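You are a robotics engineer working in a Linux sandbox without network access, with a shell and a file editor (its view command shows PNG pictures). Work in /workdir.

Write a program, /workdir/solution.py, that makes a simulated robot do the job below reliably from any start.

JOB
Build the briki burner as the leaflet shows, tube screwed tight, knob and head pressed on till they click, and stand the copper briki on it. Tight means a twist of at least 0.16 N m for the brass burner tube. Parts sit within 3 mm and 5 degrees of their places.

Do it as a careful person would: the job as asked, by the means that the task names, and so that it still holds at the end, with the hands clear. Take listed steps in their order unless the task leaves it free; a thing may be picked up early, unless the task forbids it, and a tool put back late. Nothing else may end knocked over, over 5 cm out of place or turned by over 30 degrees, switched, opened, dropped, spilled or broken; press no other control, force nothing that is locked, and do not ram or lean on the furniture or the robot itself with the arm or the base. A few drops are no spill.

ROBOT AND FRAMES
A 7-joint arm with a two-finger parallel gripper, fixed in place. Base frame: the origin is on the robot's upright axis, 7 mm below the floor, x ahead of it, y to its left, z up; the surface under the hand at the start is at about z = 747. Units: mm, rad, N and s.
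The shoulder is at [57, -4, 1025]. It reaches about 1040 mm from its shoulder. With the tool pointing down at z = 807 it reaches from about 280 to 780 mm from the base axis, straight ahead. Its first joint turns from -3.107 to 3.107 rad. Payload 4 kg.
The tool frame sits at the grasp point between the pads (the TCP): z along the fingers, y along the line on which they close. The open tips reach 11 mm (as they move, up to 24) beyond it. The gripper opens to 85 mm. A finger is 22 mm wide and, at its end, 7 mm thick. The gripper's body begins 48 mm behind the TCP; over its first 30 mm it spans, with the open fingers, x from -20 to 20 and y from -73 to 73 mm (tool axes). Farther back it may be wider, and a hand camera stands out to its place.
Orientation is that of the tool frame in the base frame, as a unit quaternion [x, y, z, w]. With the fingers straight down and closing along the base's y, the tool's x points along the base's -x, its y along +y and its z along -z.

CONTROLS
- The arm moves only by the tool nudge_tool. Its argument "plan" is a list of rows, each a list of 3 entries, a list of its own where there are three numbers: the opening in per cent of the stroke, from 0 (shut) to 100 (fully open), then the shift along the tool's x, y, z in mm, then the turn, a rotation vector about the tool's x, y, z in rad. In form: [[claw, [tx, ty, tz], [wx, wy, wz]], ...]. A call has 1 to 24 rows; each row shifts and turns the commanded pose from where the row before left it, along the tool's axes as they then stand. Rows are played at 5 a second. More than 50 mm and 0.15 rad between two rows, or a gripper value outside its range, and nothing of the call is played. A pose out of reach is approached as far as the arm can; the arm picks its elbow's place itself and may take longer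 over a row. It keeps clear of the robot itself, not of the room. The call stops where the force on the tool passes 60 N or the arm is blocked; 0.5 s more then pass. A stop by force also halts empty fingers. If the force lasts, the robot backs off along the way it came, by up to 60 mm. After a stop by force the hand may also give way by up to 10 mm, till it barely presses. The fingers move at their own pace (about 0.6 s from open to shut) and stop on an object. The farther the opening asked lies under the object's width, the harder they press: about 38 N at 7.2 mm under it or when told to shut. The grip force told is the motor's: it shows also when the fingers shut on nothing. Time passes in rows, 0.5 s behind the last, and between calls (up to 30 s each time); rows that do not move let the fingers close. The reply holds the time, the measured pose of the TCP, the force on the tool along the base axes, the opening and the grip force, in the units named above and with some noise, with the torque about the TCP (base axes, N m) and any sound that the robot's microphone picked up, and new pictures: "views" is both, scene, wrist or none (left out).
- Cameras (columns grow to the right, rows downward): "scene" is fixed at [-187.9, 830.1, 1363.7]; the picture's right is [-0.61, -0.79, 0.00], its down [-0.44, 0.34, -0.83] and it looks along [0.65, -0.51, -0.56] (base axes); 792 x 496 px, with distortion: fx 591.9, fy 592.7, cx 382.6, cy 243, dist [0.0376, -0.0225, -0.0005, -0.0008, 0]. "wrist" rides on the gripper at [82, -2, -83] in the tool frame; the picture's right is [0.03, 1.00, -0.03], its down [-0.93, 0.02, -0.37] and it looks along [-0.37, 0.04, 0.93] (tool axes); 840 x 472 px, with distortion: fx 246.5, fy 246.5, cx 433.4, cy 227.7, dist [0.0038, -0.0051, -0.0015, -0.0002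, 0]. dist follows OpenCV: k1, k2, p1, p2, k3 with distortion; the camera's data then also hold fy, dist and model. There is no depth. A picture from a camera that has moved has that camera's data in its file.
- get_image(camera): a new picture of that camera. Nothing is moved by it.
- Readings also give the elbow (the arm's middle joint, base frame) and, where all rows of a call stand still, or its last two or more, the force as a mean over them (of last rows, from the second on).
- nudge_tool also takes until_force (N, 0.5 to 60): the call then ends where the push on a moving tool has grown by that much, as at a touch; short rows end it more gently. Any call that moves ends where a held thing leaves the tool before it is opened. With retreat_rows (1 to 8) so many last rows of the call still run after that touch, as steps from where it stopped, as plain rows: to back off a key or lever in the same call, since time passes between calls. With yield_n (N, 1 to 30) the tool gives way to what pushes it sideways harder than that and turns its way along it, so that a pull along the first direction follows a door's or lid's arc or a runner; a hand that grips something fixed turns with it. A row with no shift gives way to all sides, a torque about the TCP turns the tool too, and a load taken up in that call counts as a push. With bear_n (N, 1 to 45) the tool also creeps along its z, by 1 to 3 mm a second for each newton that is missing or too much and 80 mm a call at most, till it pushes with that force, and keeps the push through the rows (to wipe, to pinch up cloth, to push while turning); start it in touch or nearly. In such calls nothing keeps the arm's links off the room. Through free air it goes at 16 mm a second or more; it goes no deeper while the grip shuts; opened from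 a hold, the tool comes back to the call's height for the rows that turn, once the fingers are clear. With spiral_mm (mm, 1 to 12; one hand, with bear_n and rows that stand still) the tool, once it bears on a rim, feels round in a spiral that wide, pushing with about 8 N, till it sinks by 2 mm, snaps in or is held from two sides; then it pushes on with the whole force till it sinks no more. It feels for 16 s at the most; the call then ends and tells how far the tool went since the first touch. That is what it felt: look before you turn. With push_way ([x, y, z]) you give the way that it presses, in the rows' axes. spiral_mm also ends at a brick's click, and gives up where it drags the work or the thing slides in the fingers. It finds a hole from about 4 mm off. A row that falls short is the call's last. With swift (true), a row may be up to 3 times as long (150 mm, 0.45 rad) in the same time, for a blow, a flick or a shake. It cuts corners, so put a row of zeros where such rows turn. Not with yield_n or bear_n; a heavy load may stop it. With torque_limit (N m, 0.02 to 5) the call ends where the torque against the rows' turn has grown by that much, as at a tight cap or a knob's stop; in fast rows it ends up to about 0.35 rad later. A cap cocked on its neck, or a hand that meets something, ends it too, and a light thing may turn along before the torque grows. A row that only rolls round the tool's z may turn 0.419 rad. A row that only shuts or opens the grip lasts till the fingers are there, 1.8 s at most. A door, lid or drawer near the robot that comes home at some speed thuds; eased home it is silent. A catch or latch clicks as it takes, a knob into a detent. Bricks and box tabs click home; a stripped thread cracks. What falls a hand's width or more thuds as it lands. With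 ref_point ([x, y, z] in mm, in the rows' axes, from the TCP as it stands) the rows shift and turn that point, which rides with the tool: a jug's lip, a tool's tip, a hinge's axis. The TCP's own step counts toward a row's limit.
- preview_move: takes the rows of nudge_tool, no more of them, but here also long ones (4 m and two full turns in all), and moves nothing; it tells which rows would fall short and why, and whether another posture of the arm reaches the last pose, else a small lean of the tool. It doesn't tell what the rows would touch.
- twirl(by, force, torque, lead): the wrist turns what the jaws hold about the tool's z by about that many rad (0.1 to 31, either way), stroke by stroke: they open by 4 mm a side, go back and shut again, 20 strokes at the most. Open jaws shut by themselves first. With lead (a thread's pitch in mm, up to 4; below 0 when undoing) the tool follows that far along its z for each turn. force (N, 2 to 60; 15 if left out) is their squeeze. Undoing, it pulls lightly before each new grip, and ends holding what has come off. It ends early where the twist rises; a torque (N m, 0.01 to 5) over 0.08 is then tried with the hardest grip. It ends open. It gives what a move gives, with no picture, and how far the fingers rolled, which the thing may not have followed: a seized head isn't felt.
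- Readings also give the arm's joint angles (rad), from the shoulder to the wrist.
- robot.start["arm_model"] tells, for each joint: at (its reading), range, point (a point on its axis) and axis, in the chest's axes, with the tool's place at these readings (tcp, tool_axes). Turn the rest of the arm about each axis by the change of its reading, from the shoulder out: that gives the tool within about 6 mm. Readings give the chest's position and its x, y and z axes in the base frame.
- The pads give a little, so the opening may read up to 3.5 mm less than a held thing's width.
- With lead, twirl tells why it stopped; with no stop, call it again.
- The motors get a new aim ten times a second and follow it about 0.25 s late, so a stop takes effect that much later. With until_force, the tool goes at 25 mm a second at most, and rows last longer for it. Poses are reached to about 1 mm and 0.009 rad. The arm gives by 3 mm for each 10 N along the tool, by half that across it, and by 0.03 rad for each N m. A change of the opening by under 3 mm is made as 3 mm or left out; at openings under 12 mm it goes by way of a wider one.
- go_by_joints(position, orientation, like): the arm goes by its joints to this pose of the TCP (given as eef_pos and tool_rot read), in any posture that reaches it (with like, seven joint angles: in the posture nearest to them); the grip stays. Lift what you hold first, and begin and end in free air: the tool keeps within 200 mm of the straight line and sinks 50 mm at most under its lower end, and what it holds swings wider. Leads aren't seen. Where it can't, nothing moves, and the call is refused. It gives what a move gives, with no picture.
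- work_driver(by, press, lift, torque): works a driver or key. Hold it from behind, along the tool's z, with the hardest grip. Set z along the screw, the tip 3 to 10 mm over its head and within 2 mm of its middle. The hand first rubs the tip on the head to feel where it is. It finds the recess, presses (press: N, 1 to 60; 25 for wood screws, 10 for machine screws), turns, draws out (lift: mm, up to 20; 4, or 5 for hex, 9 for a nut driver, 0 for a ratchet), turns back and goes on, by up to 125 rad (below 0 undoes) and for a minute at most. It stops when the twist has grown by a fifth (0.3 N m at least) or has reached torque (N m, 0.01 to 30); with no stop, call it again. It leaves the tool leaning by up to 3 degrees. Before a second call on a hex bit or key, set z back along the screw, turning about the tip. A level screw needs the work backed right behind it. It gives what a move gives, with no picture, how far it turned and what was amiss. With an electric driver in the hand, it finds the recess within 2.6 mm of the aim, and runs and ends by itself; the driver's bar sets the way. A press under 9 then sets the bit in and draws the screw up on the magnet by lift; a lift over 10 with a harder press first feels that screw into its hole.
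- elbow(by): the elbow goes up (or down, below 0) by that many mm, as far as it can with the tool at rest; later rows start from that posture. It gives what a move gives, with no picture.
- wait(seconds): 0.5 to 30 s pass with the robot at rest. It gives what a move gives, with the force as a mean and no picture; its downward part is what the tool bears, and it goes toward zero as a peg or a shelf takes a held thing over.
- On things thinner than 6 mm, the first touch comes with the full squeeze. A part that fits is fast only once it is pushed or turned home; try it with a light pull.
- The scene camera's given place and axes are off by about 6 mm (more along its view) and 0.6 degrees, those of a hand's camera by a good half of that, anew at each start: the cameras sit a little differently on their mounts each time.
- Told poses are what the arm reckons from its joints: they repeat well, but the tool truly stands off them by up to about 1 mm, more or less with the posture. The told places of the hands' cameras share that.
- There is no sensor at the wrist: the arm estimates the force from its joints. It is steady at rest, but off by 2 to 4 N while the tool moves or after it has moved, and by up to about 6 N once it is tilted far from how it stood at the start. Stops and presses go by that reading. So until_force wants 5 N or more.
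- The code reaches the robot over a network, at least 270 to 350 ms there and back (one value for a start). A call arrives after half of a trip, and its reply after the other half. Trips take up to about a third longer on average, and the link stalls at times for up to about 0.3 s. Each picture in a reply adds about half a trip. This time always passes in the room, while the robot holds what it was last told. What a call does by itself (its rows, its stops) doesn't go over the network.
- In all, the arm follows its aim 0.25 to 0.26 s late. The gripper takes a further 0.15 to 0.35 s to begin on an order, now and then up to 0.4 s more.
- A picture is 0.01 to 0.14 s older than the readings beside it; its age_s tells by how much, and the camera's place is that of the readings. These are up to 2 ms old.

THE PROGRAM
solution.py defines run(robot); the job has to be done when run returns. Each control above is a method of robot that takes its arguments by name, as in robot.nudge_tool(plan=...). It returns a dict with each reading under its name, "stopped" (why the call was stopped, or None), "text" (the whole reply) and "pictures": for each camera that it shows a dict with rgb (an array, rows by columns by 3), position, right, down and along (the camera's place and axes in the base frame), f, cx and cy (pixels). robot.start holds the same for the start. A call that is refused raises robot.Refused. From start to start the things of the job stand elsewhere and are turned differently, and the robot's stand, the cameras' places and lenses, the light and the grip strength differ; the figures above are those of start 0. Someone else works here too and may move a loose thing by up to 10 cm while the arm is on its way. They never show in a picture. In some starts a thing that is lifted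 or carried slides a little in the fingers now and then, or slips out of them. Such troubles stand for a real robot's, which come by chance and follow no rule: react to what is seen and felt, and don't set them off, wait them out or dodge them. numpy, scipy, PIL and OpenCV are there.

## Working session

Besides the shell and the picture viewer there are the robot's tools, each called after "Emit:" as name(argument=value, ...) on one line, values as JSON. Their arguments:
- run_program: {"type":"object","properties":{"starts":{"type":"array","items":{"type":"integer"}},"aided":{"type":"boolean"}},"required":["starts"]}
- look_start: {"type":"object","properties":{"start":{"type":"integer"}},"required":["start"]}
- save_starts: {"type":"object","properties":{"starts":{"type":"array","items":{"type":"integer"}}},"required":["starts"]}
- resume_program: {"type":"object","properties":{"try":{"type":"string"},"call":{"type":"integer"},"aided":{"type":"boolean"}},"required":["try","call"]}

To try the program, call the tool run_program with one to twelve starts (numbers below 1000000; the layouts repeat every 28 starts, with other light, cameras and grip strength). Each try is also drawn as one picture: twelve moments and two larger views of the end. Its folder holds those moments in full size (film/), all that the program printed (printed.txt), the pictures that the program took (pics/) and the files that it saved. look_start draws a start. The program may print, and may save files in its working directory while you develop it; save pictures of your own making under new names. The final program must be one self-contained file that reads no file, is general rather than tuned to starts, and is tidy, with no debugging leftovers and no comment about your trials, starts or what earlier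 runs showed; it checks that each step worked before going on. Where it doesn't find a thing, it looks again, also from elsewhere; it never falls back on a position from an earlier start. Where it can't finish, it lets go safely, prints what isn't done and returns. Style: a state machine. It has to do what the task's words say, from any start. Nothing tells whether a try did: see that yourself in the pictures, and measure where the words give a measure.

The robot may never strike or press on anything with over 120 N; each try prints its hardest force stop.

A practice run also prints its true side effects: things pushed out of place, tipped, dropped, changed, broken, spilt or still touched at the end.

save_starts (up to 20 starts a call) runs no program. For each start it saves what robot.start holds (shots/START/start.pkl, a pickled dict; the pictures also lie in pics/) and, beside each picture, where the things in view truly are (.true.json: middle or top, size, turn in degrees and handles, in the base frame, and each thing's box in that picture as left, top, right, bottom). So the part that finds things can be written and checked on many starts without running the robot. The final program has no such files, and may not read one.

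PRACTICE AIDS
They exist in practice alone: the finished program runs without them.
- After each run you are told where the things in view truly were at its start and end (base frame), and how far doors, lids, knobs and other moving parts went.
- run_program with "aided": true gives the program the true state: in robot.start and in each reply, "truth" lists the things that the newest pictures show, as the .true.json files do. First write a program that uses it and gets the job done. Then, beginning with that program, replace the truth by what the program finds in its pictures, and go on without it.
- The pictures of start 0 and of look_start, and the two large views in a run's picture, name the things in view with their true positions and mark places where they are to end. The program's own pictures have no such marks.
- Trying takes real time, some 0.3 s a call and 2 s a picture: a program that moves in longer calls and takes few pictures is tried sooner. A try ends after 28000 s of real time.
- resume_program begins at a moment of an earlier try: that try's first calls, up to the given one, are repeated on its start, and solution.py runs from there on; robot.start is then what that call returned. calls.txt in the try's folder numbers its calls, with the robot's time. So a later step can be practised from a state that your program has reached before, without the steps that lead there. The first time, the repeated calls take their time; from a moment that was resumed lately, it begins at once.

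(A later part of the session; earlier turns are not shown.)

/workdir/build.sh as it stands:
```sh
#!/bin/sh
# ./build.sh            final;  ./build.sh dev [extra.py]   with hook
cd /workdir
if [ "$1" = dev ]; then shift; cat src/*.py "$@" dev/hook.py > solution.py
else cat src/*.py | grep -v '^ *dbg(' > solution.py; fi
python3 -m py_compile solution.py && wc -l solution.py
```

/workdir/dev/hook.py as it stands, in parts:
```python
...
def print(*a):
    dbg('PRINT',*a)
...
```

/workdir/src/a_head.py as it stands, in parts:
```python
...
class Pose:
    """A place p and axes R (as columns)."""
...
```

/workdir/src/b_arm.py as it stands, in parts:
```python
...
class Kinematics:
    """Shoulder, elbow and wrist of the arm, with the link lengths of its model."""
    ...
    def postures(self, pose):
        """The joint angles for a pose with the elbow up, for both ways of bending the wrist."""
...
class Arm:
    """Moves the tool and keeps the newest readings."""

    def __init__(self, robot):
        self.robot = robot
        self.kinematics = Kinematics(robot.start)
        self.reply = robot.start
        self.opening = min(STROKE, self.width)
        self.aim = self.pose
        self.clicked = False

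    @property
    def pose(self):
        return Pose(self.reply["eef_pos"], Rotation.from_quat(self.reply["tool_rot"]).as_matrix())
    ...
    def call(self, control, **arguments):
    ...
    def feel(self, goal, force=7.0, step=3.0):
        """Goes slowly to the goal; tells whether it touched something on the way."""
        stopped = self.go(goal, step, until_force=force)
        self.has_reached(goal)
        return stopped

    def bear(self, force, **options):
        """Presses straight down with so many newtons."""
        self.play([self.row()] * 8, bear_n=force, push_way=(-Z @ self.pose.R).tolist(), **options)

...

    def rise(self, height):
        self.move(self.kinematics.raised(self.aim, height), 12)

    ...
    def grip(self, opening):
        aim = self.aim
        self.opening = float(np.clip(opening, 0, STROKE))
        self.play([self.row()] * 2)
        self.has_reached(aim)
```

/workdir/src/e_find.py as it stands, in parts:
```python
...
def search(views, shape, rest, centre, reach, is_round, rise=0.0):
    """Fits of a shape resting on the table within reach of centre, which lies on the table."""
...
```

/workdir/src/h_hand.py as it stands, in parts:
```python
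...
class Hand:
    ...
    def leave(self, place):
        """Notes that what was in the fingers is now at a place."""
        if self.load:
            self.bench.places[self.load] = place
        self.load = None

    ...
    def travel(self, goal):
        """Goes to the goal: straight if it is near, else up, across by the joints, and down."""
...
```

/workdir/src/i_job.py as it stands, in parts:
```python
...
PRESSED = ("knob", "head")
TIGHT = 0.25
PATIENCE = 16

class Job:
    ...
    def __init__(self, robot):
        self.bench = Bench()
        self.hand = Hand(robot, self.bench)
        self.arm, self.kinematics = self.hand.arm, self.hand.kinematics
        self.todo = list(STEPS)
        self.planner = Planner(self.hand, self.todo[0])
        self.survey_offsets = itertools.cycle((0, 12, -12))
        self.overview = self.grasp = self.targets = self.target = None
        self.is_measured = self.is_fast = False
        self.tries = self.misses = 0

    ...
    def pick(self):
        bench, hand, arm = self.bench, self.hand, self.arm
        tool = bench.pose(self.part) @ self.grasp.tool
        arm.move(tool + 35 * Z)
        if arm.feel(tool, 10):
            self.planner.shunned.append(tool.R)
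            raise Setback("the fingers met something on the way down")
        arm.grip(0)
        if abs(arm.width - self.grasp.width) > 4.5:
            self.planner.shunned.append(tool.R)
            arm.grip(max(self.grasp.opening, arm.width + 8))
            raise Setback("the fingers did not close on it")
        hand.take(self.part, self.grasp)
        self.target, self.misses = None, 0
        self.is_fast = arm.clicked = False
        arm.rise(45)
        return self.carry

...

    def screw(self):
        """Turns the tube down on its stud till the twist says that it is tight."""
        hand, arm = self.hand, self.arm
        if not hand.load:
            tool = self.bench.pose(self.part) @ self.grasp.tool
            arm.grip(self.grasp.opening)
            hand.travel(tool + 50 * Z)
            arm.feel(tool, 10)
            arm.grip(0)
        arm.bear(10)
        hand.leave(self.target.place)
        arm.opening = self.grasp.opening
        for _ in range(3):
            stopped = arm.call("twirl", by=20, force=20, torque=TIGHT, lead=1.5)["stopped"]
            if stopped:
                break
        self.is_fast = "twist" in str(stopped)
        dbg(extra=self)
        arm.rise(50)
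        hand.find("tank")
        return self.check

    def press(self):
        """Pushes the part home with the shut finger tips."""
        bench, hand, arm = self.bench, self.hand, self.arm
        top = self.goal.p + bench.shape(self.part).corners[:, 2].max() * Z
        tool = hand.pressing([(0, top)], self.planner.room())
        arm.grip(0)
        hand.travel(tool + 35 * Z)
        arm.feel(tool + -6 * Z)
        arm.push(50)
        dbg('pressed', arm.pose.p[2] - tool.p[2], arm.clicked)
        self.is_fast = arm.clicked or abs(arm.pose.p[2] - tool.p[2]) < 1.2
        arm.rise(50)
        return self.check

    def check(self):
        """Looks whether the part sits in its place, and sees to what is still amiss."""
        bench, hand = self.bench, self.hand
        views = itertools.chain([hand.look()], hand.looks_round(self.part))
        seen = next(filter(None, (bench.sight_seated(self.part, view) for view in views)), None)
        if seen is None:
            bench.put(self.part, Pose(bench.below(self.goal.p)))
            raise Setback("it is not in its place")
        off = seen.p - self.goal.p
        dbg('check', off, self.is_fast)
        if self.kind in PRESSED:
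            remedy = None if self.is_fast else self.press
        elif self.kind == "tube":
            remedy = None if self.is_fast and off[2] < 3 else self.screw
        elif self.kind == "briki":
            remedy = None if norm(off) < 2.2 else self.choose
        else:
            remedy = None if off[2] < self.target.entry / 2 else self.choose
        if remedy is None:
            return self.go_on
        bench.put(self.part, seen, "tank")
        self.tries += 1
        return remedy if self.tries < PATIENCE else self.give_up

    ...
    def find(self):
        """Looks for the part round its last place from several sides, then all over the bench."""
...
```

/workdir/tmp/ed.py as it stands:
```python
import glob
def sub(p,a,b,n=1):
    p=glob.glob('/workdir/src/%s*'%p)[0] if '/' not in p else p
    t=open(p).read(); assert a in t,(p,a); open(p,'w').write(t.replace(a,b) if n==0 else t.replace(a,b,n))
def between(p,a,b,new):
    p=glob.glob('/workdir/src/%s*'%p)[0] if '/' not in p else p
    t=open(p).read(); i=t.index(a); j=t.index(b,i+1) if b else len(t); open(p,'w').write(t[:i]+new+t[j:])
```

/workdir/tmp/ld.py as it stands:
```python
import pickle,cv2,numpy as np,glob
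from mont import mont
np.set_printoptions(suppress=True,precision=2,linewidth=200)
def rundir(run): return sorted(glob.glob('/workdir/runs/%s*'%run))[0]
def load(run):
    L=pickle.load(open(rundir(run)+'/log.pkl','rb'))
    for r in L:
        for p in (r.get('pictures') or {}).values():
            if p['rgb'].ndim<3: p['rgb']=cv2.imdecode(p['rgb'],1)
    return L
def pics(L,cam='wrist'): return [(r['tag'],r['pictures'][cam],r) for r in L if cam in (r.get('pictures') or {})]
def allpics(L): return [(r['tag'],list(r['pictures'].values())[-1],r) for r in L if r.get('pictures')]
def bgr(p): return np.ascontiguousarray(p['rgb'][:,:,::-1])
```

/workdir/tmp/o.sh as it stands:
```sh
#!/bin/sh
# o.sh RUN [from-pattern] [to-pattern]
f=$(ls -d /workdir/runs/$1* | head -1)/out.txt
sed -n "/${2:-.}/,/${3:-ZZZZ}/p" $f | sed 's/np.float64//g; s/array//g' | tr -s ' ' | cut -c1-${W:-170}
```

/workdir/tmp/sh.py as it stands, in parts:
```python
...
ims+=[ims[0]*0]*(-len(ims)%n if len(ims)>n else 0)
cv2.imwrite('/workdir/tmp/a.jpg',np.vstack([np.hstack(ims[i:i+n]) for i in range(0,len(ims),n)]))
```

Emit:
run_program(starts=[56,57,58,59,60,61,62,63], aided=true)

```text
start 56: the program ran to its end; ended at 958 s after 354 calls; force stops 0; side effects: none; picture: runs/022_start56/film.png
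truly, at the start (base frame, mm): blue burner tank middle [469.0, 463.0, 785.0], turned -52.0 degrees; steel wind shield middle [198.0, 496.0, 756.0], turned -61.0 degrees; black pot support middle [535.0, 336.0, 804.0], turned -27.0 degrees; black pot support middle [554.0, 374.0, 804.0], turned -27.0 degrees; black pot support middle [574.0, 412.0, 804.0], turned -27.0 degrees; copper briki middle [317.0, 340.0, 803.0], turned -100.0 degrees; black valve knob middle [252.0, 387.0, 757.0], turned -21.0 degrees; brass burner tube middle [349.0, 538.0, 760.0], turned 141.0 degrees; brass burner head middle [387.0, 581.0, 757.0], turned 62.0 degrees; small parts block middle [570.0, 366.0, 761.0], turned -27.0 degrees
truly, at the end (base frame, mm): blue burner tank middle [465.0, 461.0, 785.0], turned 170.0 degrees; steel wind shield middle [198.0, 496.0, 756.0], turned -61.0 degrees; black pot support middle [535.0, 336.0, 804.0], turned -27.0 degrees; black pot support middle [554.0, 374.0, 804.0], turned -27.0 degrees; black pot support middle [574.0, 412.0, 804.0], turned -27.0 degrees; copper briki middle [317.0, 340.0, 803.0], turned -100.0 degrees; black valve knob middle [474.0, 512.0, 809.0], turned 74.0 degrees; brass burner tube middle [465.0, 461.0, 842.0], turned -67.0 degrees; brass burner head middle [387.0, 581.0, 757.0], turned 62.0 degrees; small parts block middle [570.0, 366.0, 761.0], turned -27.0 degrees; briki burner leaflet middle [665.0, 698.0, 888.0], turned -46.0 degrees; blue trough lid middle [212.0, 642.0, 762.0], turned 46.0 degrees

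start 57: the program ran to its end; ended at 901 s after 354 calls; force stops 0; side effects: none; picture: runs/022_start57/film.png
truly, at the start (base frame, mm): blue burner tank middle [495.0, 357.0, 768.0], turned -21.0 degrees; steel wind shield middle [461.0, 621.0, 742.0], turned -132.0 degrees; black pot support middle [640.0, 158.0, 784.0], turned -9.0 degrees; black pot support middle [645.0, 194.0, 784.0], turned -9.0 degrees; black pot support middle [651.0, 231.0, 784.0], turned -9.0 degrees; copper briki middle [847.0, 307.0, 783.0], turned -98.0 degrees; black valve knob middle [495.0, 522.0, 744.0], turned -3.0 degrees; brass burner tube middle [610.0, 431.0, 746.0], turned -96.0 degrees; brass burner head middle [536.0, 200.0, 744.0], turned -139.0 degrees; pepper mill middle [365.0, 496.0, 825.0], turned 101.0 degrees; blue trough lid middle [347.0, 646.0, 750.0], turned 48.0 degrees; brass thumb nut middle [154.0, 618.0, 744.0], turned -81.0 degrees
truly, at the end (base frame, mm): blue burner tank middle [495.0, 355.0, 768.0], turned -38.0 degrees; steel wind shield middle [461.0, 621.0, 742.0], turned -132.0 degrees; black pot support middle [640.0, 158.0, 784.0], turned -9.0 degrees; black pot support middle [645.0, 194.0, 784.0], turned -9.0 degrees; black pot support middle [651.0, 231.0, 784.0], turned -9.0 degrees; copper briki middle [847.0, 307.0, 783.0], turned -98.0 degrees; black valve knob middle [467.0, 320.0, 789.0], turned -26.0 degrees; brass burner tube middle [495.0, 355.0, 817.0], turned -156.0 degrees; brass burner head middle [536.0, 200.0, 744.0], turned -139.0 degrees; pepper mill middle [365.0, 496.0, 825.0], turned 101.0 degrees; small parts block middle [660.0, 192.0, 747.0], turned -9.0 degrees

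start 58: the program ran to its end; ended at 860 s after 339 calls; force stops 0; side effects: none; picture: runs/022_start58/film.png
truly, at the start (base frame, mm): blue burner tank middle [579.0, 355.0, 775.0], turned -37.0 degrees; steel wind shield middle [407.0, 479.0, 748.0], turned 59.0 degrees; black pot support middle [554.0, 181.0, 791.0], turned -59.0 degrees; black pot support middle [587.0, 201.0, 791.0], turned -59.0 degrees; black pot support middle [620.0, 220.0, 791.0], turned -59.0 degrees; copper briki middle [730.0, 119.0, 790.0], turned -145.0 degrees; black valve knob middle [671.0, 412.0, 750.0], turned 73.0 degrees; brass burner tube middle [479.0, 280.0, 752.0], turned -141.0 degrees; brass burner head middle [537.0, 74.0, 750.0], turned -81.0 degrees; tumbler middle [350.0, 334.0, 786.0], turned 144.0 degrees; small parts block middle [595.0, 187.0, 753.0], turned -59.0 degrees; blue trough lid middle [371.0, 574.0, 755.0], turned 40.0 degrees; brass thumb nut middle [191.0, 541.0, 750.0], turned -85.0 degrees
truly, at the end (base frame, mm): blue burner tank middle [579.0, 355.0, 775.0], turned -37.0 degrees; steel wind shield middle [407.0, 479.0, 748.0], turned 59.0 degrees; black pot support middle [554.0, 181.0, 791.0], turned -59.0 degrees; black pot support middle [587.0, 201.0, 791.0], turned -59.0 degrees; black pot support middle [620.0, 220.0, 791.0], turned -59.0 degrees; copper briki middle [730.0, 119.0, 790.0], turned -145.0 degrees; black valve knob middle [551.0, 318.0, 796.0], turned 81.0 degrees; brass burner tube middle [579.0, 355.0, 825.0], turned -63.0 degrees; brass burner head middle [537.0, 74.0, 750.0], turned -81.0 degrees; small parts block middle [595.0, 187.0, 753.0], turned -59.0 degrees; tumbler middle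 [350.0, 334.0, 786.0], turned 144.0 degrees; briki burner leaflet middle [777.0, 557.0, 877.0], turned -47.0 degrees; blue trough lid middle [371.0, 574.0, 755.0], turned 40.0 degrees

start 59: the program ran to its end; ended at 893 s after 347 calls; force stops 0; side effects: none; picture: runs/022_start59/film.png
truly, at the start (base frame, mm): blue burner tank middle [398.0, 257.0, 784.0], turned 22.0 degrees; steel wind shield middle [570.0, 392.0, 756.0], turned 168.0 degrees; black pot support middle [698.0, 164.0, 802.0], turned 161.0 degrees; black pot support middle [684.0, 126.0, 802.0], turned 161.0 degrees; black pot support middle [671.0, 87.0, 802.0], turned 161.0 degrees; copper briki middle [541.0, 177.0, 801.0], turned 36.0 degrees; black valve knob middle [344.0, 464.0, 757.0], turned 1.0 degrees; brass burner tube middle [310.0, 405.0, 760.0], turned -147.0 degrees; brass burner head middle [532.0, 530.0, 757.0], turned 67.0 degrees; small parts block middle [669.0, 131.0, 761.0], turned 161.0 degrees; tumbler middle [830.0, -38.0, 794.0], turned -59.0 degrees
truly, at the end (base frame, mm): blue burner tank middle [399.0, 256.0, 784.0], turned 22.0 degrees; steel wind shield middle [570.0, 392.0, 756.0], turned 168.0 degrees; black pot support middle [698.0, 164.0, 802.0], turned 161.0 degrees; black pot support middle [684.0, 126.0, 802.0], turned 161.0 degrees; black pot support middle [671.0, 87.0, 802.0], turned 161.0 degrees; copper briki middle [541.0, 177.0, 801.0], turned 36.0 degrees; black valve knob middle [417.0, 211.0, 806.0], turned -52.0 degrees; brass burner tube middle [399.0, 256.0, 838.0], turned 77.0 degrees; brass burner head middle [532.0, 530.0, 757.0], turned 67.0 degrees; small parts block middle [669.0, 131.0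, 761.0], turned 161.0 degrees

start 60: the program ran to its end; ended at 899 s after 365 calls; force stops 0; side effects: none; picture: runs/022_start60/film.png
truly, at the start (base frame, mm): blue burner tank middle [468.0, 478.0, 780.0], turned -119.0 degrees; steel wind shield middle [381.0, 600.0, 754.0], turned -56.0 degrees; black pot support middle [644.0, 242.0, 796.0], turned -101.0 degrees; black pot support middle [681.0, 234.0, 796.0], turned -101.0 degrees; black pot support middle [719.0, 227.0, 796.0], turned -101.0 degrees; copper briki middle [550.0, 361.0, 795.0], turned -148.0 degrees; black valve knob middle [223.0, 525.0, 755.0], turned -85.0 degrees; brass burner tube middle [456.0, 272.0, 758.0], turned 158.0 degrees; brass burner head middle [366.0, 406.0, 755.0], turned 64.0 degrees; brass thumb nut middle [43.0, 572.0, 754.0], turned -46.0 degrees; blue trough lid middle [219.0, 621.0, 761.0], turned 51.0 degrees; batter sieve middle [189.0, 705.0, 756.0], turned 47.0 degrees; batter trough middle [129.0, 747.0, 771.0], turned 47.0 degrees; brass thumb nut middle [-59.0, 679.0, 754.0], turned -14.0 degrees
truly, at the end (base frame, mm): blue burner tank middle [469.0, 477.0, 780.0], turned -119.0 degrees; steel wind shield middle [381.0, 600.0, 754.0], turned -56.0 degrees; black pot support middle [644.0, 242.0, 796.0], turned -101.0 degrees; black pot support middle [681.0, 234.0, 796.0], turned -101.0 degrees; black pot support middle [719.0, 227.0, 796.0], turned -101.0 degrees; copper briki middle [530.0, 297.0, 795.0], turned 169.0 degrees; black valve knob middle [429.0, 499.0, 801.0], turned 170.0 degrees; brass burner tube middle [469.0, 477.0, 830.0], turned -29.0 degrees; brass burner head middle [366.0, 406.0, 755.0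], turned 64.0 degrees; briki burner leaflet middle [640.0, 645.0, 873.0], turned -55.0 degrees; blue trough lid middle [219.0, 621.0, 761.0], turned 51.0 degrees; small parts block middle [678.0, 219.0, 758.0], turned -101.0 degrees

start 61: the program ran to its end; ended at 872 s after 364 calls; force stops 0; side effects: none; picture: runs/022_start61/film.png
truly, at the start (base frame, mm): blue burner tank middle [539.0, 345.0, 771.0], turned 147.0 degrees; steel wind shield middle [348.0, 359.0, 743.0], turned 171.0 degrees; black pot support middle [541.0, 155.0, 788.0], turned -46.0 degrees; black pot support middle [570.0, 182.0, 788.0], turned -46.0 degrees; black pot support middle [598.0, 210.0, 788.0], turned -46.0 degrees; copper briki middle [759.0, 150.0, 787.0], turned -73.0 degrees; black valve knob middle [504.0, 78.0, 745.0], turned 75.0 degrees; brass burner tube middle [503.0, 214.0, 748.0], turned 65.0 degrees; brass burner head middle [437.0, 164.0, 745.0], turned 84.0 degrees; small parts block middle [581.0, 171.0, 748.0], turned -46.0 degrees
truly, at the end (base frame, mm): blue burner tank middle [539.0, 345.0, 771.0], turned 148.0 degrees; steel wind shield middle [348.0, 359.0, 743.0], turned 171.0 degrees; black pot support middle [541.0, 155.0, 788.0], turned -46.0 degrees; black pot support middle [570.0, 182.0, 788.0], turned -46.0 degrees; black pot support middle [598.0, 210.0, 788.0], turned -46.0 degrees; copper briki middle [759.0, 150.0, 787.0], turned -73.0 degrees; black valve knob middle [565.0, 385.0, 793.0], turned 103.0 degrees; brass burner tube middle [539.0, 345.0, 824.0], turned 144.0 degrees; brass burner head middle [437.0, 164.0, 745.0], turned 84.0 degrees; small parts block middle [581.0, 171.0, 748.0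], turned -46.0 degrees; briki burner leaflet middle [796.0, 457.0, 874.0], turned -33.0 degrees; blue trough lid middle [316.0, 519.0, 750.0], turned 58.0 degrees

start 62: the program ran to its end; ended at 844 s after 330 calls; force stops 0; side effects: none; picture: runs/022_start62/film.png
truly, at the start (base frame, mm): blue burner tank middle [609.0, 334.0, 767.0], turned 118.0 degrees; steel wind shield middle [413.0, 478.0, 739.0], turned -58.0 degrees; black pot support middle [607.0, 138.0, 785.0], turned -40.0 degrees; black pot support middle [634.0, 169.0, 785.0], turned -40.0 degrees; black pot support middle [660.0, 201.0, 785.0], turned -40.0 degrees; copper briki middle [790.0, 242.0, 784.0], turned -49.0 degrees; black valve knob middle [369.0, 384.0, 740.0], turned 87.0 degrees; brass burner tube middle [707.0, 445.0, 743.0], turned 130.0 degrees; brass burner head middle [509.0, 203.0, 740.0], turned 179.0 degrees; small parts block middle [646.0, 159.0, 744.0], turned -40.0 degrees
truly, at the end (base frame, mm): blue burner tank middle [609.0, 334.0, 767.0], turned 118.0 degrees; steel wind shield middle [413.0, 478.0, 739.0], turned -58.0 degrees; black pot support middle [607.0, 138.0, 785.0], turned -40.0 degrees; black pot support middle [634.0, 169.0, 785.0], turned -40.0 degrees; black pot support middle [660.0, 201.0, 785.0], turned -40.0 degrees; copper briki middle [790.0, 242.0, 784.0], turned -49.0 degrees; black valve knob middle [652.0, 357.0, 789.0], turned 75.0 degrees; brass burner tube middle [609.0, 334.0, 821.0], turned 147.0 degrees; brass burner head middle [509.0, 203.0, 740.0], turned 179.0 degrees; small parts block middle [646.0, 159.0, 744.0], turned -40.0 degrees; briki burner leaflet middle [855.0, 527.0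, 860.0], turned -49.0 degrees

start 63: the program ran to its end; ended at 831 s after 346 calls; force stops 0; side effects: none; picture: runs/022_start63/film.png
truly, at the start (base frame, mm): blue burner tank middle [442.0, 230.0, 768.0], turned 152.0 degrees; steel wind shield middle [381.0, 528.0, 740.0], turned 61.0 degrees; black pot support middle [647.0, 271.0, 786.0], turned -103.0 degrees; black pot support middle [687.0, 261.0, 786.0], turned -103.0 degrees; black pot support middle [727.0, 252.0, 786.0], turned -103.0 degrees; copper briki middle [584.0, 60.0, 785.0], turned -177.0 degrees; black valve knob middle [492.0, 485.0, 742.0], turned -62.0 degrees; brass burner tube middle [562.0, 338.0, 745.0], turned -50.0 degrees; brass burner head middle [279.0, 339.0, 742.0], turned 5.0 degrees; blue trough lid middle [319.0, 591.0, 747.0], turned 40.0 degrees; batter sieve middle [272.0, 646.0, 742.0], turned 40.0 degrees; brass thumb nut middle [77.0, 606.0, 741.0], turned -25.0 degrees; batter trough middle [218.0, 695.0, 753.0], turned 40.0 degrees; brass thumb nut middle [19.0, 630.0, 741.0], turned -57.0 degrees
truly, at the end (base frame, mm): blue burner tank middle [441.0, 230.0, 768.0], turned 152.0 degrees; steel wind shield middle [381.0, 528.0, 740.0], turned 61.0 degrees; black pot support middle [647.0, 271.0, 786.0], turned -103.0 degrees; black pot support middle [687.0, 261.0, 786.0], turned -103.0 degrees; black pot support middle [727.0, 252.0, 786.0], turned -103.0 degrees; copper briki middle [589.0, 54.0, 785.0], turned -167.0 degrees; black valve knob middle [464.0, 274.0, 791.0], turned -73.0 degrees; brass burner tube middle [441.0, 230.0, 823.0], turned 17.0 degrees; brass burner head middle [279.0, 339.0, 742.0], turned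 5.0 degrees; small parts block middle [683.0, 245.0, 745.0], turned -103.0 degrees
```

```bash
cd /workdir && W=150 tmp/o.sh 022_start58 "STATE screw" | grep -v -E "swing|go<move|_extra" | head -34; for d in runs/022_*; do echo $d; grep -A9 -m1 "STATE screw" $d/out.txt | grep -E "stopped|rolled" | tr -s ' ' | tr '\n' ' '; echo; grep SLIPT $d/out.txt | head -2; grep PRINT $d/out.txt | sort | uniq -c; done | cut -c1-170
```

```text
STATE screw tube
 #68 bear<screw {'bear_n': 10} t204 [577.3, 353.2, 848.5] F [-2.5, -2.4, 9.3] w 20.1 q3 -0.01
 #69 screw {'by': 20, 'force': 20, 'torque': 0.25, 'lead': 1.5} t265 [578.8, 354.3, 846.5] F [-0.2, 1.3, 0.7] w 31.3 q3 0.60
 | fingers rolled: 15.708
 | strokes: 6
 #70 screw {'by': 20, 'force': 20, 'torque': 0.25, 'lead': 1.5} t318 [579.1, 354.9, 844.3] F [-0.1, 1.6, -1.2] w 30.9 q3 0.37
 | fingers rolled: 8.762
 | strokes: 5
 | stopped: the twist at the wrist rose to the torque asked for
SLIPTORQUE [-0.11, 0.14, 0.22, 0.31, 0.33, 0.34, 0.33] -0.113
spot drum (([578.66, 354.61, 740.16]), (0.6073342680448105))
tank [ 0.31 -0.17 0. -0.01] q 1.00 n 101 shown 1.00 ERR [-0. -0.6 0. ] -0.6 tilt 0
tank [ 0.31 -0.17 0. -0. ] q 1.00 n 101 shown 1.00 ERR [-0. -0.6 0. ] -0.6 tilt 0
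STATE check tube
seated tube [0.12 0.16 8. 0. ] q 1.00 in 0.98 shown 1.00 ERR [ 0.1 -0.4 7.6] 0.0 tilt 0
check [0.12 0.16 8. ] True
STATE screw tube
 #81 grip<screw t341 [534.9, 326.9, 926.0] F [-1.7, -0.9, -1.0] w 36.7 q3 -0.02
 #83 go<feel<screw {'until_force': 10} t346 [579.2, 354.7, 851.1] F [-0.7, 0.4, 1.1] w 36.7 q3 -0.03
 #84 grip<screw t348 [579.2, 354.6, 851.0] F [-0.5, 0.1, 1.5] w 20.1 q3 -0.03
 #85 bear<screw {'bear_n': 10} t350 [579.2, 354.6, 851.0] F [-3.3, -1.8, 10.0] w 20.1 q3 -0.03
 #86 screw {'by': 20, 'force': 20, 'torque': 0.25, 'lead': 1.5} t362 [579.2, 354.5, 851.0] F [0.1, 0.3, -0.1] w 30.9 q3 0.00
 | fingers rolled: 0.035
 | strokes: 2
 | stopped: the twist at the wrist rose to the torque asked for
SLIPTORQUE [0.09, 0.22, 0.32, 0.28, 0.23, 0.29, 0.27] -0.115
spot drum (([578.95, 354.75, 740.16]), (0.6282433952249251))
tank [ 0.24 -0.12 0. -0. ] q 1.00 n 101 shown 1.00 ERR [ 0.2 -0.4 0. ] -0.6 tilt 0
tank [ 0.24 -0.12 0. -0. ] q 1.00 n 101 shown 1.00 ERR [ 0.2 -0.4 0. ] -0.6 tilt 0
STATE check tube
seated tube [-0.06 -0.25 -0.47 0. ] q 1.00 in 0.98 shown 1.00 ERR [ 0.2 -0.5 7.2] 0.0 tilt 0
check [ 0.06 -0.08 7.53] True
STATE screw tube
 #97 grip<screw t379 [535.0, 325.8, 926.3] F [-0.6, 0.5, -0.6] w 36.7 q3 -0.03
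runs/022_start56
 | fingers rolled: 15.882  | fingers rolled: 6.789  | stopped: the twist at the wrist rose to the torque asked for 
SLIPTORQUE [-0.07, 0.15, 0.18, 0.28, 0.3, 0.29, 0.23] -0.110
SLIPTORQUE [-0.09, 0.16, 0.24, 0.25, 0.25, 0.29, 0.31] -0.108
      1 PRINT Not done: tube, shield, head, support 1, support 2, support 3, briki.
runs/022_start57
 | fingers rolled: 15.882  | fingers rolled: 9.652  | stopped: the twist at the wrist rose to the torque asked for 
SLIPTORQUE [-0.02, 0.22, 0.26, 0.38, 0.28, 0.42, 0.33] -0.107
SLIPTORQUE [0.09, 0.29, 0.45, 0.39, 0.33, 0.2, 0.16] -0.109
      1 PRINT Not done: tube, shield, head, support 1, support 2, support 3, briki.
runs/022_start58
 | fingers rolled: 15.708  | fingers rolled: 8.762  | stopped: the twist at the wrist rose to the torque asked for 
SLIPTORQUE [-0.11, 0.14, 0.22, 0.31, 0.33, 0.34, 0.33] -0.113
SLIPTORQUE [0.09, 0.22, 0.32, 0.28, 0.23, 0.29, 0.27] -0.115
      1 PRINT Not done: tube, shield, head, support 1, support 2, support 3, briki.
runs/022_start59
 | fingers rolled: 16.406  | fingers rolled: 9.652  | stopped: the twist at the wrist rose to the torque asked for 
SLIPTORQUE [-0.03, 0.28, 0.28, 0.42, 0.21, 0.28, 0.23] -0.109
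SLIPTORQUE [0.0, 0.28, 0.3, 0.35, 0.48, 0.48, 0.52] -0.108
      1 PRINT Not done: tube, shield, head, support 1, support 2, support 3, briki.
runs/022_start60
 | fingers rolled: 15.533  | fingers rolled: 6.51  | stopped: the twist at the wrist rose to the torque asked for 
SLIPTORQUE [-0.07, 0.15, 0.11, 0.17, 0.11, 0.09, 0.03] -0.115
SLIPTORQUE [-0.07, 0.13, 0.13, 0.25, 0.32, 0.32, 0.34] -0.115
      1 PRINT Not done: tube, shield, head, support 1, support 2, support 3, briki.
runs/022_start61
 | fingers rolled: 15.882  | fingers rolled: 10.996  | stopped: the twist at the wrist rose to the torque asked for 
SLIPTORQUE [0.0, 0.13, 0.15, 0.15, 0.11, 0.6, 0.59] -0.099
SLIPTORQUE [0.0, 0.15, 0.25, 0.48, 0.4, 0.43, 0.44] -0.106
      1 PRINT Not done: tube, shield, head, support 1, support 2, support 3, briki.
runs/022_start62
 | fingers rolled: 15.533  | fingers rolled: 11.449  | stopped: the twist at the wrist rose to the torque asked for 
SLIPTORQUE [0.03, 0.27, 0.34, 0.36, 0.37, 0.44, 0.44] -0.110
SLIPTORQUE [0.15, 0.34, 0.39, 0.42, 0.37, 0.34, 0.37] -0.116
      1 PRINT Not done: tube, shield, head, support 1, support 2, support 3, briki.
      1 PRINT tube: the hand did not get where it was sent
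runs/022_start63
 | fingers rolled: 16.232  | fingers rolled: 4.712  | stopped: the twist at the wrist rose to the torque asked for 
SLIPTORQUE [0.19, 0.44, 0.4, 0.35, 0.32, 0.24, 0.36] -0.112
SLIPTORQUE [0.08, 0.37, 0.42, 0.46, 0.55, 0.53, 0.59] -0.104
      1 PRINT Not done: tube, shield, head, support 1, support 2, support 3, briki.
```

```bash
cd /workdir && grep -h "heard" runs/022_*/out.txt | sort | uniq -c; grep -h "stopped:" runs/022_*/out.txt | sort | uniq -c; cd tmp; python3 -c "
import pickle,glob
for d in sorted(glob.glob('../runs/022_*')):
    L=pickle.load(open(d+'/log.pkl','rb'));o=[];on=0
    for r in L:
        if r.get('name')=='twirl': on=1;ro=r['fingers rolled']
        T={t['name'].split()[-1]:t for t in r.get('truth') or []}
        if on and r.get('name')=='get_image' and 'tube' in T and 'tank' in T: o.append('%d(%.2f)'%((T['tube']['yaw']-T['tank']['yaw'])%360,ro));on=0
    print(d[-2:],*o)
"; cd ..; W=150 tmp/o.sh 022_start62 "STATE choose tube" "PRINT" | tail -12
```

```text
      8       | heard: snap
    106       | stopped: the twist at the wrist rose to the torque asked for
56 123(6.79) 123(0.02) 123(0.04) 123(0.02) 122(0.04) 123(0.04) 122(0.04) 123(0.04) 123(0.02) 123(0.02) 123(0.00) 123(0.02) 123(0.02)
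57 242(9.65) 242(0.04) 242(0.04) 242(0.02) 243(0.04) 243(0.04) 243(0.04) 242(0.04) 242(0.04) 243(0.04) 242(0.04) 242(0.04) 242(0.04) 242(0.04)
58 334(8.76) 334(0.04) 334(0.04) 334(0.04) 334(0.04) 334(0.04) 334(0.04) 334(0.04) 334(0.02) 334(0.21) 334(0.21) 334(0.21) 334(0.21) 334(0.04)
59 55(9.65) 55(0.02) 55(0.02) 55(0.02) 55(0.02) 55(0.02) 55(0.00) 55(0.02) 55(0.02) 55(0.02) 55(0.02) 55(0.02) 55(0.04) 55(0.04)
60 91(6.51) 91(0.04) 91(0.04) 91(0.21) 91(0.04) 90(0.04) 90(0.04) 90(0.02) 90(0.04) 90(0.02) 90(0.23) 90(0.02) 90(0.04) 90(0.04)
61 356(11.00) 356(0.02) 356(0.02) 356(0.02) 356(0.02) 356(0.02) 356(0.02) 356(0.02) 356(0.02) 356(0.02) 356(0.02) 356(0.02) 356(0.02)
62 29(11.45) 29(0.02) 29(0.23) 29(0.04) 29(0.02) 29(0.21) 29(0.21) 29(0.04) 29(0.04) 29(0.04) 29(0.23) 29(0.21)
63 225(4.71) 225(0.04) 225(0.04) 225(0.02) 225(0.02) 225(0.02) 225(0.04) 225(0.04) 225(0.04) 225(0.04) 225(0.04) 225(0.04)
 #279 go<move<rise t837 [608.3, 333.7, 894.4] F [1.2, 0.5, 0.2] w 39.2 q3 0.10
 #280 swing<travel<look_at t840 [565.3, 308.3, 916.4] F [0.1, 1.8, 0.3] w 39.2 q3 -0.02
spot drum (([609.42, 334.17, 730.26]), (0.5719249305711712))
tank [-0.03 0.01 0. 0. ] q 1.00 n 132 shown 1.00 ERR [0.4 0.2 0. ] -0.3 tilt 0
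tank [-0.02 0.01 0. 0.01] q 1.00 n 132 shown 1.00 ERR [0.4 0.2 0. ] -0.3 tilt 0
STATE check tube
seated tube [ 0.14 -0. 0.07 0. ] q 1.00 in 0.98 shown 1.00 ERR [0.7 0.1 5. ] 0.0 tilt 0
check [ 0.3 -0.08 5.45] True
STATE give_up tube
STATE finish tube
 #281 go<move<rise t844 [564.7, 308.6, 1036.0] F [-0.3, 1.0, 0.2] w 39.2 q3 -0.02
PRINT Not done: tube, shield, head, support 1, support 2, support 3, briki.
```

```bash
cd /workdir
cat > tmp/e.py <<'EOF'
import sys; sys.path.insert(0,'/workdir/tmp')
from ed import *
between('i_','    def screw(self','    def press(self','''    def screw(self):
        """Turns the tube down on its stud till it is tight. If it binds early it is cocked, and is undone again."""
        hand, arm = self.hand, self.arm
        if not hand.load:
            tool = self.goal @ self.grasp.tool + 3 * Z
            arm.grip(self.grasp.opening)
            hand.travel(tool + 50 * Z)
            arm.feel(tool, 10)
            arm.grip(0)
        arm.bear(10)
        hand.leave(self.target.place)
        for _ in range(3):
            angle, twist = arm.twirl(20)
            self.screwed += angle
            if twist:
                break
        self.is_fast = twist > TIGHT and self.screwed > THREAD / 2
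        if twist > TIGHT and not self.is_fast:
            self.screwed = max(0, self.screwed + arm.twirl(-self.screwed - 2)[0])
        arm.grip(self.grasp.opening)
        arm.rise(50)
        hand.find("tank")
        return self.check

''')
sub('i_','remedy = None if self.is_fast and off[2] < 3 else self.screw','remedy = None if self.is_fast else self.screw')
sub('i_','TIGHT = 0.25\n','TIGHT = 0.21  # N m: the twist that the job asks for, and a margin\nTHREAD = 24.0  # rad from the thread\'s start to its end\n')
sub('i_','self.tries = self.misses = 0','self.tries = self.misses = self.screwed = 0')
sub('i_','self.target, self.misses = None, 0','self.target, self.misses, self.screwed = None, 0, 0')
sub('b_','''    def rise(self''','''    def twirl(self, angle):
        """Screws what is between the fingers; tells how far they rolled, and the twist that stopped them, if any."""
        reply = self.call("twirl", by=float(angle), force=20, torque=self.TWIST, lead=float(1.5 * np.sign(angle)))
        stopped = str(reply["stopped"])
        slip = re.search(r"about ([\\d.]+) N m", stopped)
        return reply["fingers rolled"], float(slip[1]) if slip else self.TWIST * ("twist" in stopped)

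    def rise(self''')
sub('b_','''newest readings."""

''','''newest readings."""

    TWIST = 0.3

''')
sub('b_','''        reply = self.call("twirl", by''','''        self.opening = self.width + 10
        reply = self.call("twirl", by''')
EOF
python3 tmp/e.py; ./build.sh dev; grep -B7 -A3 "did not get" runs/022_start62/out.txt | tr -s ' ' | cut -c1-200; grep -h -E "^sight|^seated knob" runs/022_*/out.txt | awk '{print $1,$2}' | sort | uniq -c;  grep -c "grasp" runs/022_*/out.txt
```

```text
1877 solution.py
 #73 go<move<rise t198 [442.6, 313.5, 819.9] F [-2.8, 1.4, -1.3] w 26.4 q3 -1.26
STATE choose tube
grasp 0.20 ('0.00', array([ 0.72, 0.79, 0. , 1.62, -0. , 0.73, -0.02]))
STATE approach tube
 #74 grip<approach t199 [442.6, 313.6, 819.7] F [-3.0, 1.4, -1.3] w 38.5 q3 -1.26
 #75 go<move<travel t201 [443.3, 313.8, 900.4] F [-3.4, 1.4, -1.3] w 38.5 q3 -1.41
 #76 swing<travel<approach t204 [395.4, 303.2, 747.8] F [5.7, 12.1, 27.7] w 38.5 q3 -0.96
PRINT tube: the hand did not get where it was sent
STATE recover tube
 #77 go<move<rise t207 [386.3, 295.4, 782.4] F [-2.5, 0.4, -0.7] w 38.7 q3 -1.01
 #78 go<move<rise t208 [395.5, 302.6, 798.4] F [-2.7, 0.3, -0.7] w 38.7 q3 -1.04
     13 seated knob
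     16 sight knob
     40 sight tube
runs/022_start56/out.txt:7
runs/022_start57/out.txt:4
runs/022_start58/out.txt:4
runs/022_start59/out.txt:4
runs/022_start60/out.txt:4
runs/022_start61/out.txt:7
runs/022_start62/out.txt:5
runs/022_start63/out.txt:10
```

Emit:
run_program(starts=[56,57], aided=true)

```text
start 56: the program ran to its end; ended at 675 s after 272 calls; force stops 0; side effects: none; picture: runs/023_start56/film.png
truly, at the start (base frame, mm): blue burner tank middle [469.0, 463.0, 785.0], turned -52.0 degrees; steel wind shield middle [198.0, 496.0, 756.0], turned -61.0 degrees; black pot support middle [535.0, 336.0, 804.0], turned -27.0 degrees; black pot support middle [554.0, 374.0, 804.0], turned -27.0 degrees; black pot support middle [574.0, 412.0, 804.0], turned -27.0 degrees; copper briki middle [317.0, 340.0, 803.0], turned -100.0 degrees; black valve knob middle [252.0, 387.0, 757.0], turned -21.0 degrees; brass burner tube middle [349.0, 538.0, 760.0], turned 141.0 degrees; brass burner head middle [387.0, 581.0, 757.0], turned 62.0 degrees; small parts block middle [570.0, 366.0, 761.0], turned -27.0 degrees
truly, at the end (base frame, mm): blue burner tank middle [468.0, 463.0, 785.0], turned -60.0 degrees; steel wind shield middle [468.0, 463.0, 865.0], turned 14.0 degrees; black pot support middle [469.0, 419.0, 844.0], turned -90.0 degrees; black pot support middle [507.0, 485.0, 844.0], turned 30.0 degrees; black pot support middle [430.0, 485.0, 844.0], turned 150.0 degrees; copper briki middle [470.0, 419.0, 949.0], turned -88.0 degrees; black valve knob middle [424.0, 437.0, 809.0], turned -155.0 degrees; brass burner tube middle [468.0, 463.0, 842.0], turned 55.0 degrees; brass burner head middle [468.0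, 463.0, 870.0], turned 2.0 degrees; small parts block middle [569.0, 366.0, 761.0], turned -27.0 degrees

start 57: the program ran to its end; ended at 644 s after 274 calls; force stops 0; side effects: none; picture: runs/023_start57/film.png
truly, at the start (base frame, mm): blue burner tank middle [495.0, 357.0, 768.0], turned -21.0 degrees; steel wind shield middle [461.0, 621.0, 742.0], turned -132.0 degrees; black pot support middle [640.0, 158.0, 784.0], turned -9.0 degrees; black pot support middle [645.0, 194.0, 784.0], turned -9.0 degrees; black pot support middle [651.0, 231.0, 784.0], turned -9.0 degrees; copper briki middle [847.0, 307.0, 783.0], turned -98.0 degrees; black valve knob middle [495.0, 522.0, 744.0], turned -3.0 degrees; brass burner tube middle [610.0, 431.0, 746.0], turned -96.0 degrees; brass burner head middle [536.0, 200.0, 744.0], turned -139.0 degrees; pepper mill middle [365.0, 496.0, 825.0], turned 101.0 degrees; blue trough lid middle [347.0, 646.0, 750.0], turned 48.0 degrees; brass thumb nut middle [154.0, 618.0, 744.0], turned -81.0 degrees
truly, at the end (base frame, mm): blue burner tank middle [493.0, 354.0, 768.0], turned -32.0 degrees; steel wind shield middle [493.0, 354.0, 837.0], turned 166.0 degrees; black pot support middle [640.0, 158.0, 784.0], turned -9.0 degrees; black pot support middle [645.0, 194.0, 784.0], turned -9.0 degrees; black pot support middle [651.0, 231.0, 784.0], turned -9.0 degrees; copper briki middle [847.0, 307.0, 783.0], turned -98.0 degrees; black valve knob middle [469.0, 316.0, 789.0], turned -20.0 degrees; brass burner tube middle [493.0, 354.0, 817.0], turned -150.0 degrees; brass burner head middle [493.0, 354.0, 842.0], turned -156.0 degrees; small parts block middle [660.0, 192.0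, 747.0], turned -9.0 degrees; tumbler middle [896.0, 60.0, 781.0], turned -106.0 degrees
```

```bash
cd /workdir && grep -h PRINT runs/023_*/out.txt | uniq -c; W=170 tmp/o.sh 023_start57 "STATE choose support" | grep -v -E "swing|go<move" | head -22; cd tmp; python3 -c "
import pickle,numpy as np
np.set_printoptions(suppress=True,precision=2)
L=pickle.load(open('../runs/022_start62/log.pkl','rb'));n=0
for r in L[1:]:
    if r['name']=='get_image': continue
    n+=1
    if 56<=n<=80: print(n,r['tag'],r['time'],r['eef_pos'],np.array(r['joint angles']),np.array(r['args'].get('like',0)),np.array(r['args'].get('position',0)).round(),r['stopped'] and r['stopped'][:30])
"; grep -n REFUSED ../runs/022_start62/out.txt ../runs/023*/out.txt
```

```text
      1 PRINT shield: it is no longer where it was seen
      1 PRINT The burner is built and the briki stands on it.
      8 PRINT support 1: it is no longer where it was seen
      1 PRINT Not done: support 1, support 2, support 3, briki.
STATE choose support 1
grasp 1.35 ('0.13', ([ 0.3 , 0.81, 0. , 1.4 , 0.11, 0.78, -0.53]))
STATE approach support 1
 #136 grip<approach t453 [498.2, 347.3, 924.9] F [1.6, -1.4, 0.4] w 24.0 q3 -0.01
sight block [ 0.59 -0.3 0. -0. ] q 1.00 in 0.97 shown 0.78 ERR [ 0.9 -0.2 -0. ] -0.2 tilt 0
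sight block [-0.19 0.03 0. 0. ] q 1.00 in 0.97 shown 0.67 ERR [ 0.7 -0.2 -0. ] -0.1 tilt 0
PRINT support 1: it is no longer where it was seen
STATE recover support 1
STATE find support 1
spot block [([660.0, 192.0, 735.0], 0, 0.6), ([660.0, 192.0, 735.0], 0, 0.6)]
slots [0.99 0.99 0.99]
STATE choose support 1
grasp 1.38 ('0.13', ([ 0.41, 0.88, 0. , 1.23, 0.13, 0.88, -0.65]))
STATE approach support 1
 #143 grip<approach t472 [656.9, 139.5, 973.3] F [1.6, -1.0, 2.3] w 24.0 q3 -0.01
sight block [0.31 0.02 0. 0. ] q 0.99 in 0.97 shown 0.78 ERR [ 0.8 -0.4 -0. ] 180.0 tilt 0
sight block [-0.06 -0.13 0. 0. ] q 1.00 in 0.97 shown 0.74 ERR [ 0.7 -0.5 -0. ] 180.0 tilt 0
PRINT support 1: it is no longer where it was seen
STATE recover support 1
STATE find support 1
spot block [([660.0, 192.0, 735.0], 0, 0.57), ([660.0, 192.0, 735.0], 0, 0.57)]
slots [0.99 0.99 0.98]
56 swing<travel<approach 155.1 [691.7, 449.6, 872.6] [0.84 1.32 0.06 0.24 0.5  1.46 1.38] [0.83 1.31 0.   0.26 0.56 1.46 1.37] [691. 450. 873.] None
57 go<move<approach 157.1 [696.0, 453.2, 808.7] [0.84 1.38 0.07 0.32 0.51 1.34 1.31] 0 0 None
58 go<move<pick 158.8 [695.5, 452.9, 798.4] [0.84 1.38 0.07 0.34 0.51 1.31 1.3 ] 0 0 None
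59 go<feel<pick 162.0 [695.1, 452.6, 763.0] [0.84 1.42 0.08 0.35 0.51 1.27 1.27] 0 0 None
60 grip<pick 163.7 [695.0, 452.7, 763.1] [0.84 1.42 0.08 0.35 0.51 1.27 1.27] 0 0 None
61 go<move<rise 165.4 [694.4, 452.9, 808.0] [0.84 1.37 0.07 0.33 0.5  1.33 1.31] 0 0 None
62 go<move<travel 168.5 [664.6, 419.8, 1027.8] [0.83 1.1  0.01 0.24 0.55 1.65 1.5 ] 0 0 None
63 swing<travel<carry 174.9 [865.6, 318.1, 1083.2] [ 0.45  0.78 -0.    1.14  1.12  0.24  0.43] [0.45 0.78 0.   1.14 1.14 0.23 0.41] [ 866.  318. 1083.] None
64 go<<genexpr><swing 176.9 [819.1, 321.2, 1060.1] [ 0.29  0.71 -0.11  1.36  1.11 -0.07  0.37] 0 0 None
65 go<<genexpr><swing 178.6 [729.5, 325.1, 1029.3] [-0.25  0.82 -0.91  1.56  1.32  0.05  0.36] 0 0 None
66 go<<genexpr><swing 180.7 [597.4, 322.5, 1013.1] [-0.57  1.11 -1.45  1.79  1.07  0.29  0.6 ] 0 0 None
67 go<<genexpr><swing 183.0 [444.1, 312.2, 1028.8] [-0.72  1.31 -1.71  2.01  0.79  0.46  0.53] 0 0 None
68 go<move<travel 185.0 [443.4, 312.8, 897.4] [-0.7   1.49 -1.41  2.08  0.97  0.27  0.65] 0 0 None
69 go<feel<lower 190.3 [443.3, 312.3, 790.2] [-0.69  1.69 -1.23  2.02  1.09  0.2   0.79] 0 0 None
70 go<feel<lower 191.8 [443.3, 312.6, 784.4] [-0.69  1.7  -1.22  2.02  1.09  0.2   0.8 ] 0 0 None
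71 go<feel<lower 194.3 [442.4, 313.4, 769.9] [-0.69  1.74 -1.21  2.    1.1   0.2   0.83] 0 0 stopped in row 8: the force on
72 grip<release 195.7 [442.8, 313.2, 769.9] [-0.69  1.73 -1.2   2.    1.1   0.2   0.82] 0 0 None
73 go<move<rise 197.7 [442.6, 313.5, 819.9] [-0.68  1.61 -1.26  2.05  1.04  0.2   0.75] 0 0 None
74 grip<approach 199.4 [442.6, 313.6, 819.7] [-0.68  1.62 -1.26  2.05  1.04  0.2   0.75] 0 0 None
75 go<move<travel 201.2 [443.3, 313.8, 900.4] [-0.69  1.46 -1.41  2.08  0.93  0.26  0.67] 0 0 None
76 swing<travel<approach 204.1 [395.4, 303.2, 747.8] [-0.23  1.16 -0.96  1.87  0.57  0.52  0.46] [-0.22  1.18 -0.94  1.89  0.62  0.52  0.44] [386. 294. 732.] None
77 go<move<rise 206.6 [386.3, 295.4, 782.4] [-0.26  1.09 -1.01  1.88  0.53  0.6   0.46] 0 0 None
78 go<move<rise 207.9 [395.5, 302.6, 798.4] [-0.27  1.07 -1.04  1.87  0.51  0.61  0.46] 0 0 None
79 swing<travel<look_at 210.3 [379.2, 281.8, 795.2] [ 0.22  0.71 -0.52  1.93  0.26  0.56  0.23] [ 0.22  0.7  -0.52  1.93  0.25  0.56  0.23] [379. 282. 796.] None
80 swing<travel<look_at 212.6 [404.9, 300.1, 908.8] [ 0.69  0.34 -0.02  2.    0.01  0.51 -0.  ] [ 0.72  0.34  0.    2.   -0.    0.51  0.  ] [405. 300. 909.] None
../runs/022_start62/out.txt:113:  REFUSED go_by_joints it found no way there; nothing moved
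../runs/023_start57/out.txt:92:  REFUSED go_by_joints it found no way there; nothing moved
../runs/023_start57/out.txt:97:  REFUSED go_by_joints it found no way there; nothing moved
```

```bash
cd /workdir/tmp; cat > r1.py <<'EOF'
from dv import *
import pickle
for d in sorted(glob.glob('../runs/02[123]_*')):
    L=pickle.load(open(d+'/log.pkl','rb'));K=Kinematics(L[0]);L=[r for r in L if r.get('name')!='get_image']
    for i,r in enumerate(L):
        if 'genexpr><swing' in r['tag'] and 'genexpr><swing' not in L[i-1]['tag']:
            j=i
            while 'genexpr><swing' in L[j+1]['tag']: j+=1
            print(d[-11:],i,j)
            for k in (i-2,i-1,j,j+1): 
                e=L[k];P=Pose(e['eef_pos'],Rotation.from_quat(e['tool_rot']).as_matrix())
                print('   ',e['tag'][:12],e['eef_pos'],np.array(e['joint angles']),np.array(e['args'].get('like',0)) if k!=j else K.postures(P).round(2).tolist())
print(K.low,K.high)
EOF
python3 r1.py; grep -c REFUSED ../runs/02[123]*/out.txt | grep -v ":0"
```

```text
021_start33 87 93
    go<move<trav [565.8, 163.5, 951.2] [0.49 0.97 0.03 0.74 0.29 1.88 0.37] 0
    swing<travel [792.8, -59.0, 919.4] [0.17 0.87 0.05 1.19 0.8  0.81 0.11] [0.16 0.87 0.02 1.18 0.83 0.82 0.1 ]
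    go<<genexpr> [489.4, 89.4, 951.6] [-0.84  0.74 -0.5   2.05  2.05 -1.   -0.55] [[-0.49, 0.67, 0.0, 2.06, -1.25, 1.29, 2.72], [-0.49, 0.67, 0.0, 2.06, 1.89, -1.29, -0.42]]
    go<move<trav [490.0, 89.4, 897.8] [-0.82  0.88 -0.47  2.05  2.02 -0.93 -0.41] 0
021_start33 205 212
    go<move<rise [744.2, 300.2, 858.0] [ 0.55  1.16 -0.02  0.56  0.4   1.29  1.85] 0
    go<move<trav [731.4, 291.7, 997.0] [ 0.56  1.1  -0.03  0.25  0.39  1.64  1.99] 0
    go<<genexpr> [540.8, 310.1, 998.7] [ 0.42  0.85  0.06  0.77 -0.36  1.75 -0.93] [[0.4, 0.86, 0.0, 0.76, -0.32, 1.74, -0.95], [0.4, 0.86, 0.0, 0.76, 2.82, -1.74, 2.19]]
    go<move<trav [540.7, 310.4, 975.4] [ 0.43  0.86  0.06  0.83 -0.36  1.69 -0.9 ] 0
022_start57 47 56
    go<move<rise [610.3, 418.4, 809.9] [ 0.42  1.   -0.02  1.18 -0.65  0.85 -1.71] 0
    go<move<trav [610.1, 417.9, 1029.2] [ 0.46  0.79  0.06  0.86 -0.56  1.31 -2.  ] 0
    go<<genexpr> [347.3, 408.7, 1029.5] [ 1.72  0.55  0.22  1.88 -1.94 -1.22  0.79] [[1.57, 0.55, 0.0, 1.87, 1.26, 1.32, -2.39], [1.57, 0.55, 0.0, 1.87, -1.88, -1.32, 0.75]]
    go<move<trav [348.5, 408.7, 889.2] [ 1.72  0.86  0.23  1.94 -1.85 -1.07  0.42] 0
022_start62 64 67
    go<move<trav [664.6, 419.8, 1027.8] [0.83 1.1  0.01 0.24 0.55 1.65 1.5 ] 0
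    swing<travel [865.6, 318.1, 1083.2] [ 0.45  0.78 -0.    1.14  1.12  0.24  0.43] [0.45 0.78 0.   1.14 1.14 0.23 0.41]
    go<<genexpr> [444.1, 312.2, 1028.8] [-0.72  1.31 -1.71  2.01  0.79  0.46  0.53] [[0.07, 0.47, 0.0, 2.04, -1.41, 1.2, 2.45], [0.07, 0.47, 0.0, 2.04, 1.73, -1.2, -0.69]]
    go<move<trav [443.4, 312.8, 897.4] [-0.7   1.49 -1.41  2.08  0.97  0.27  0.65] 0
023_start57 49 58
    go<move<rise [610.0, 417.8, 809.1] [ 0.43  1.   -0.01  1.18 -0.67  0.85 -1.7 ] 0
    go<move<trav [609.4, 417.6, 1028.4] [ 0.47  0.79  0.08  0.88 -0.57  1.3  -2.  ] 0
    go<<genexpr> [347.3, 409.3, 1029.1] [ 1.71  0.56  0.21  1.87 -1.94 -1.23  0.78] [[1.57, 0.56, 0.0, 1.86, 1.26, 1.33, -2.4], [1.57, 0.56, 0.0, 1.86, -1.88, -1.33, 0.74]]
    go<move<trav [348.0, 409.9, 890.0] [ 1.7   0.86  0.2   1.93 -1.84 -1.1   0.42] 0
[-3.05 -2.2  -3.05  0.03 -3.05 -2.04 -3.05] [3.05 2.2  3.05 2.53 3.05 2.04 3.05]
../runs/021_start33/out.txt:3
../runs/022_start57/out.txt:2
../runs/022_start62/out.txt:1
../runs/023_start57/out.txt:2
```

```bash
cd /workdir; grep -n -E " 17[4-7]\.[0-9]" runs/022_start62/calls.txt | cut -c1-330; echo; grep -i -B1 "refus" runs/023_start57/calls.txt runs/021_start33/calls.txt | cut -c1-330; head -3 runs/022_start62/calls.txt | cut -c1-300
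```

```text
82:82 174.9 s go_by_joints
83:83 176.9 s nudge_tool

1 8.2 s go_by_joints
2 8.6 s get_image
3 11.1 s go_by_joints
```

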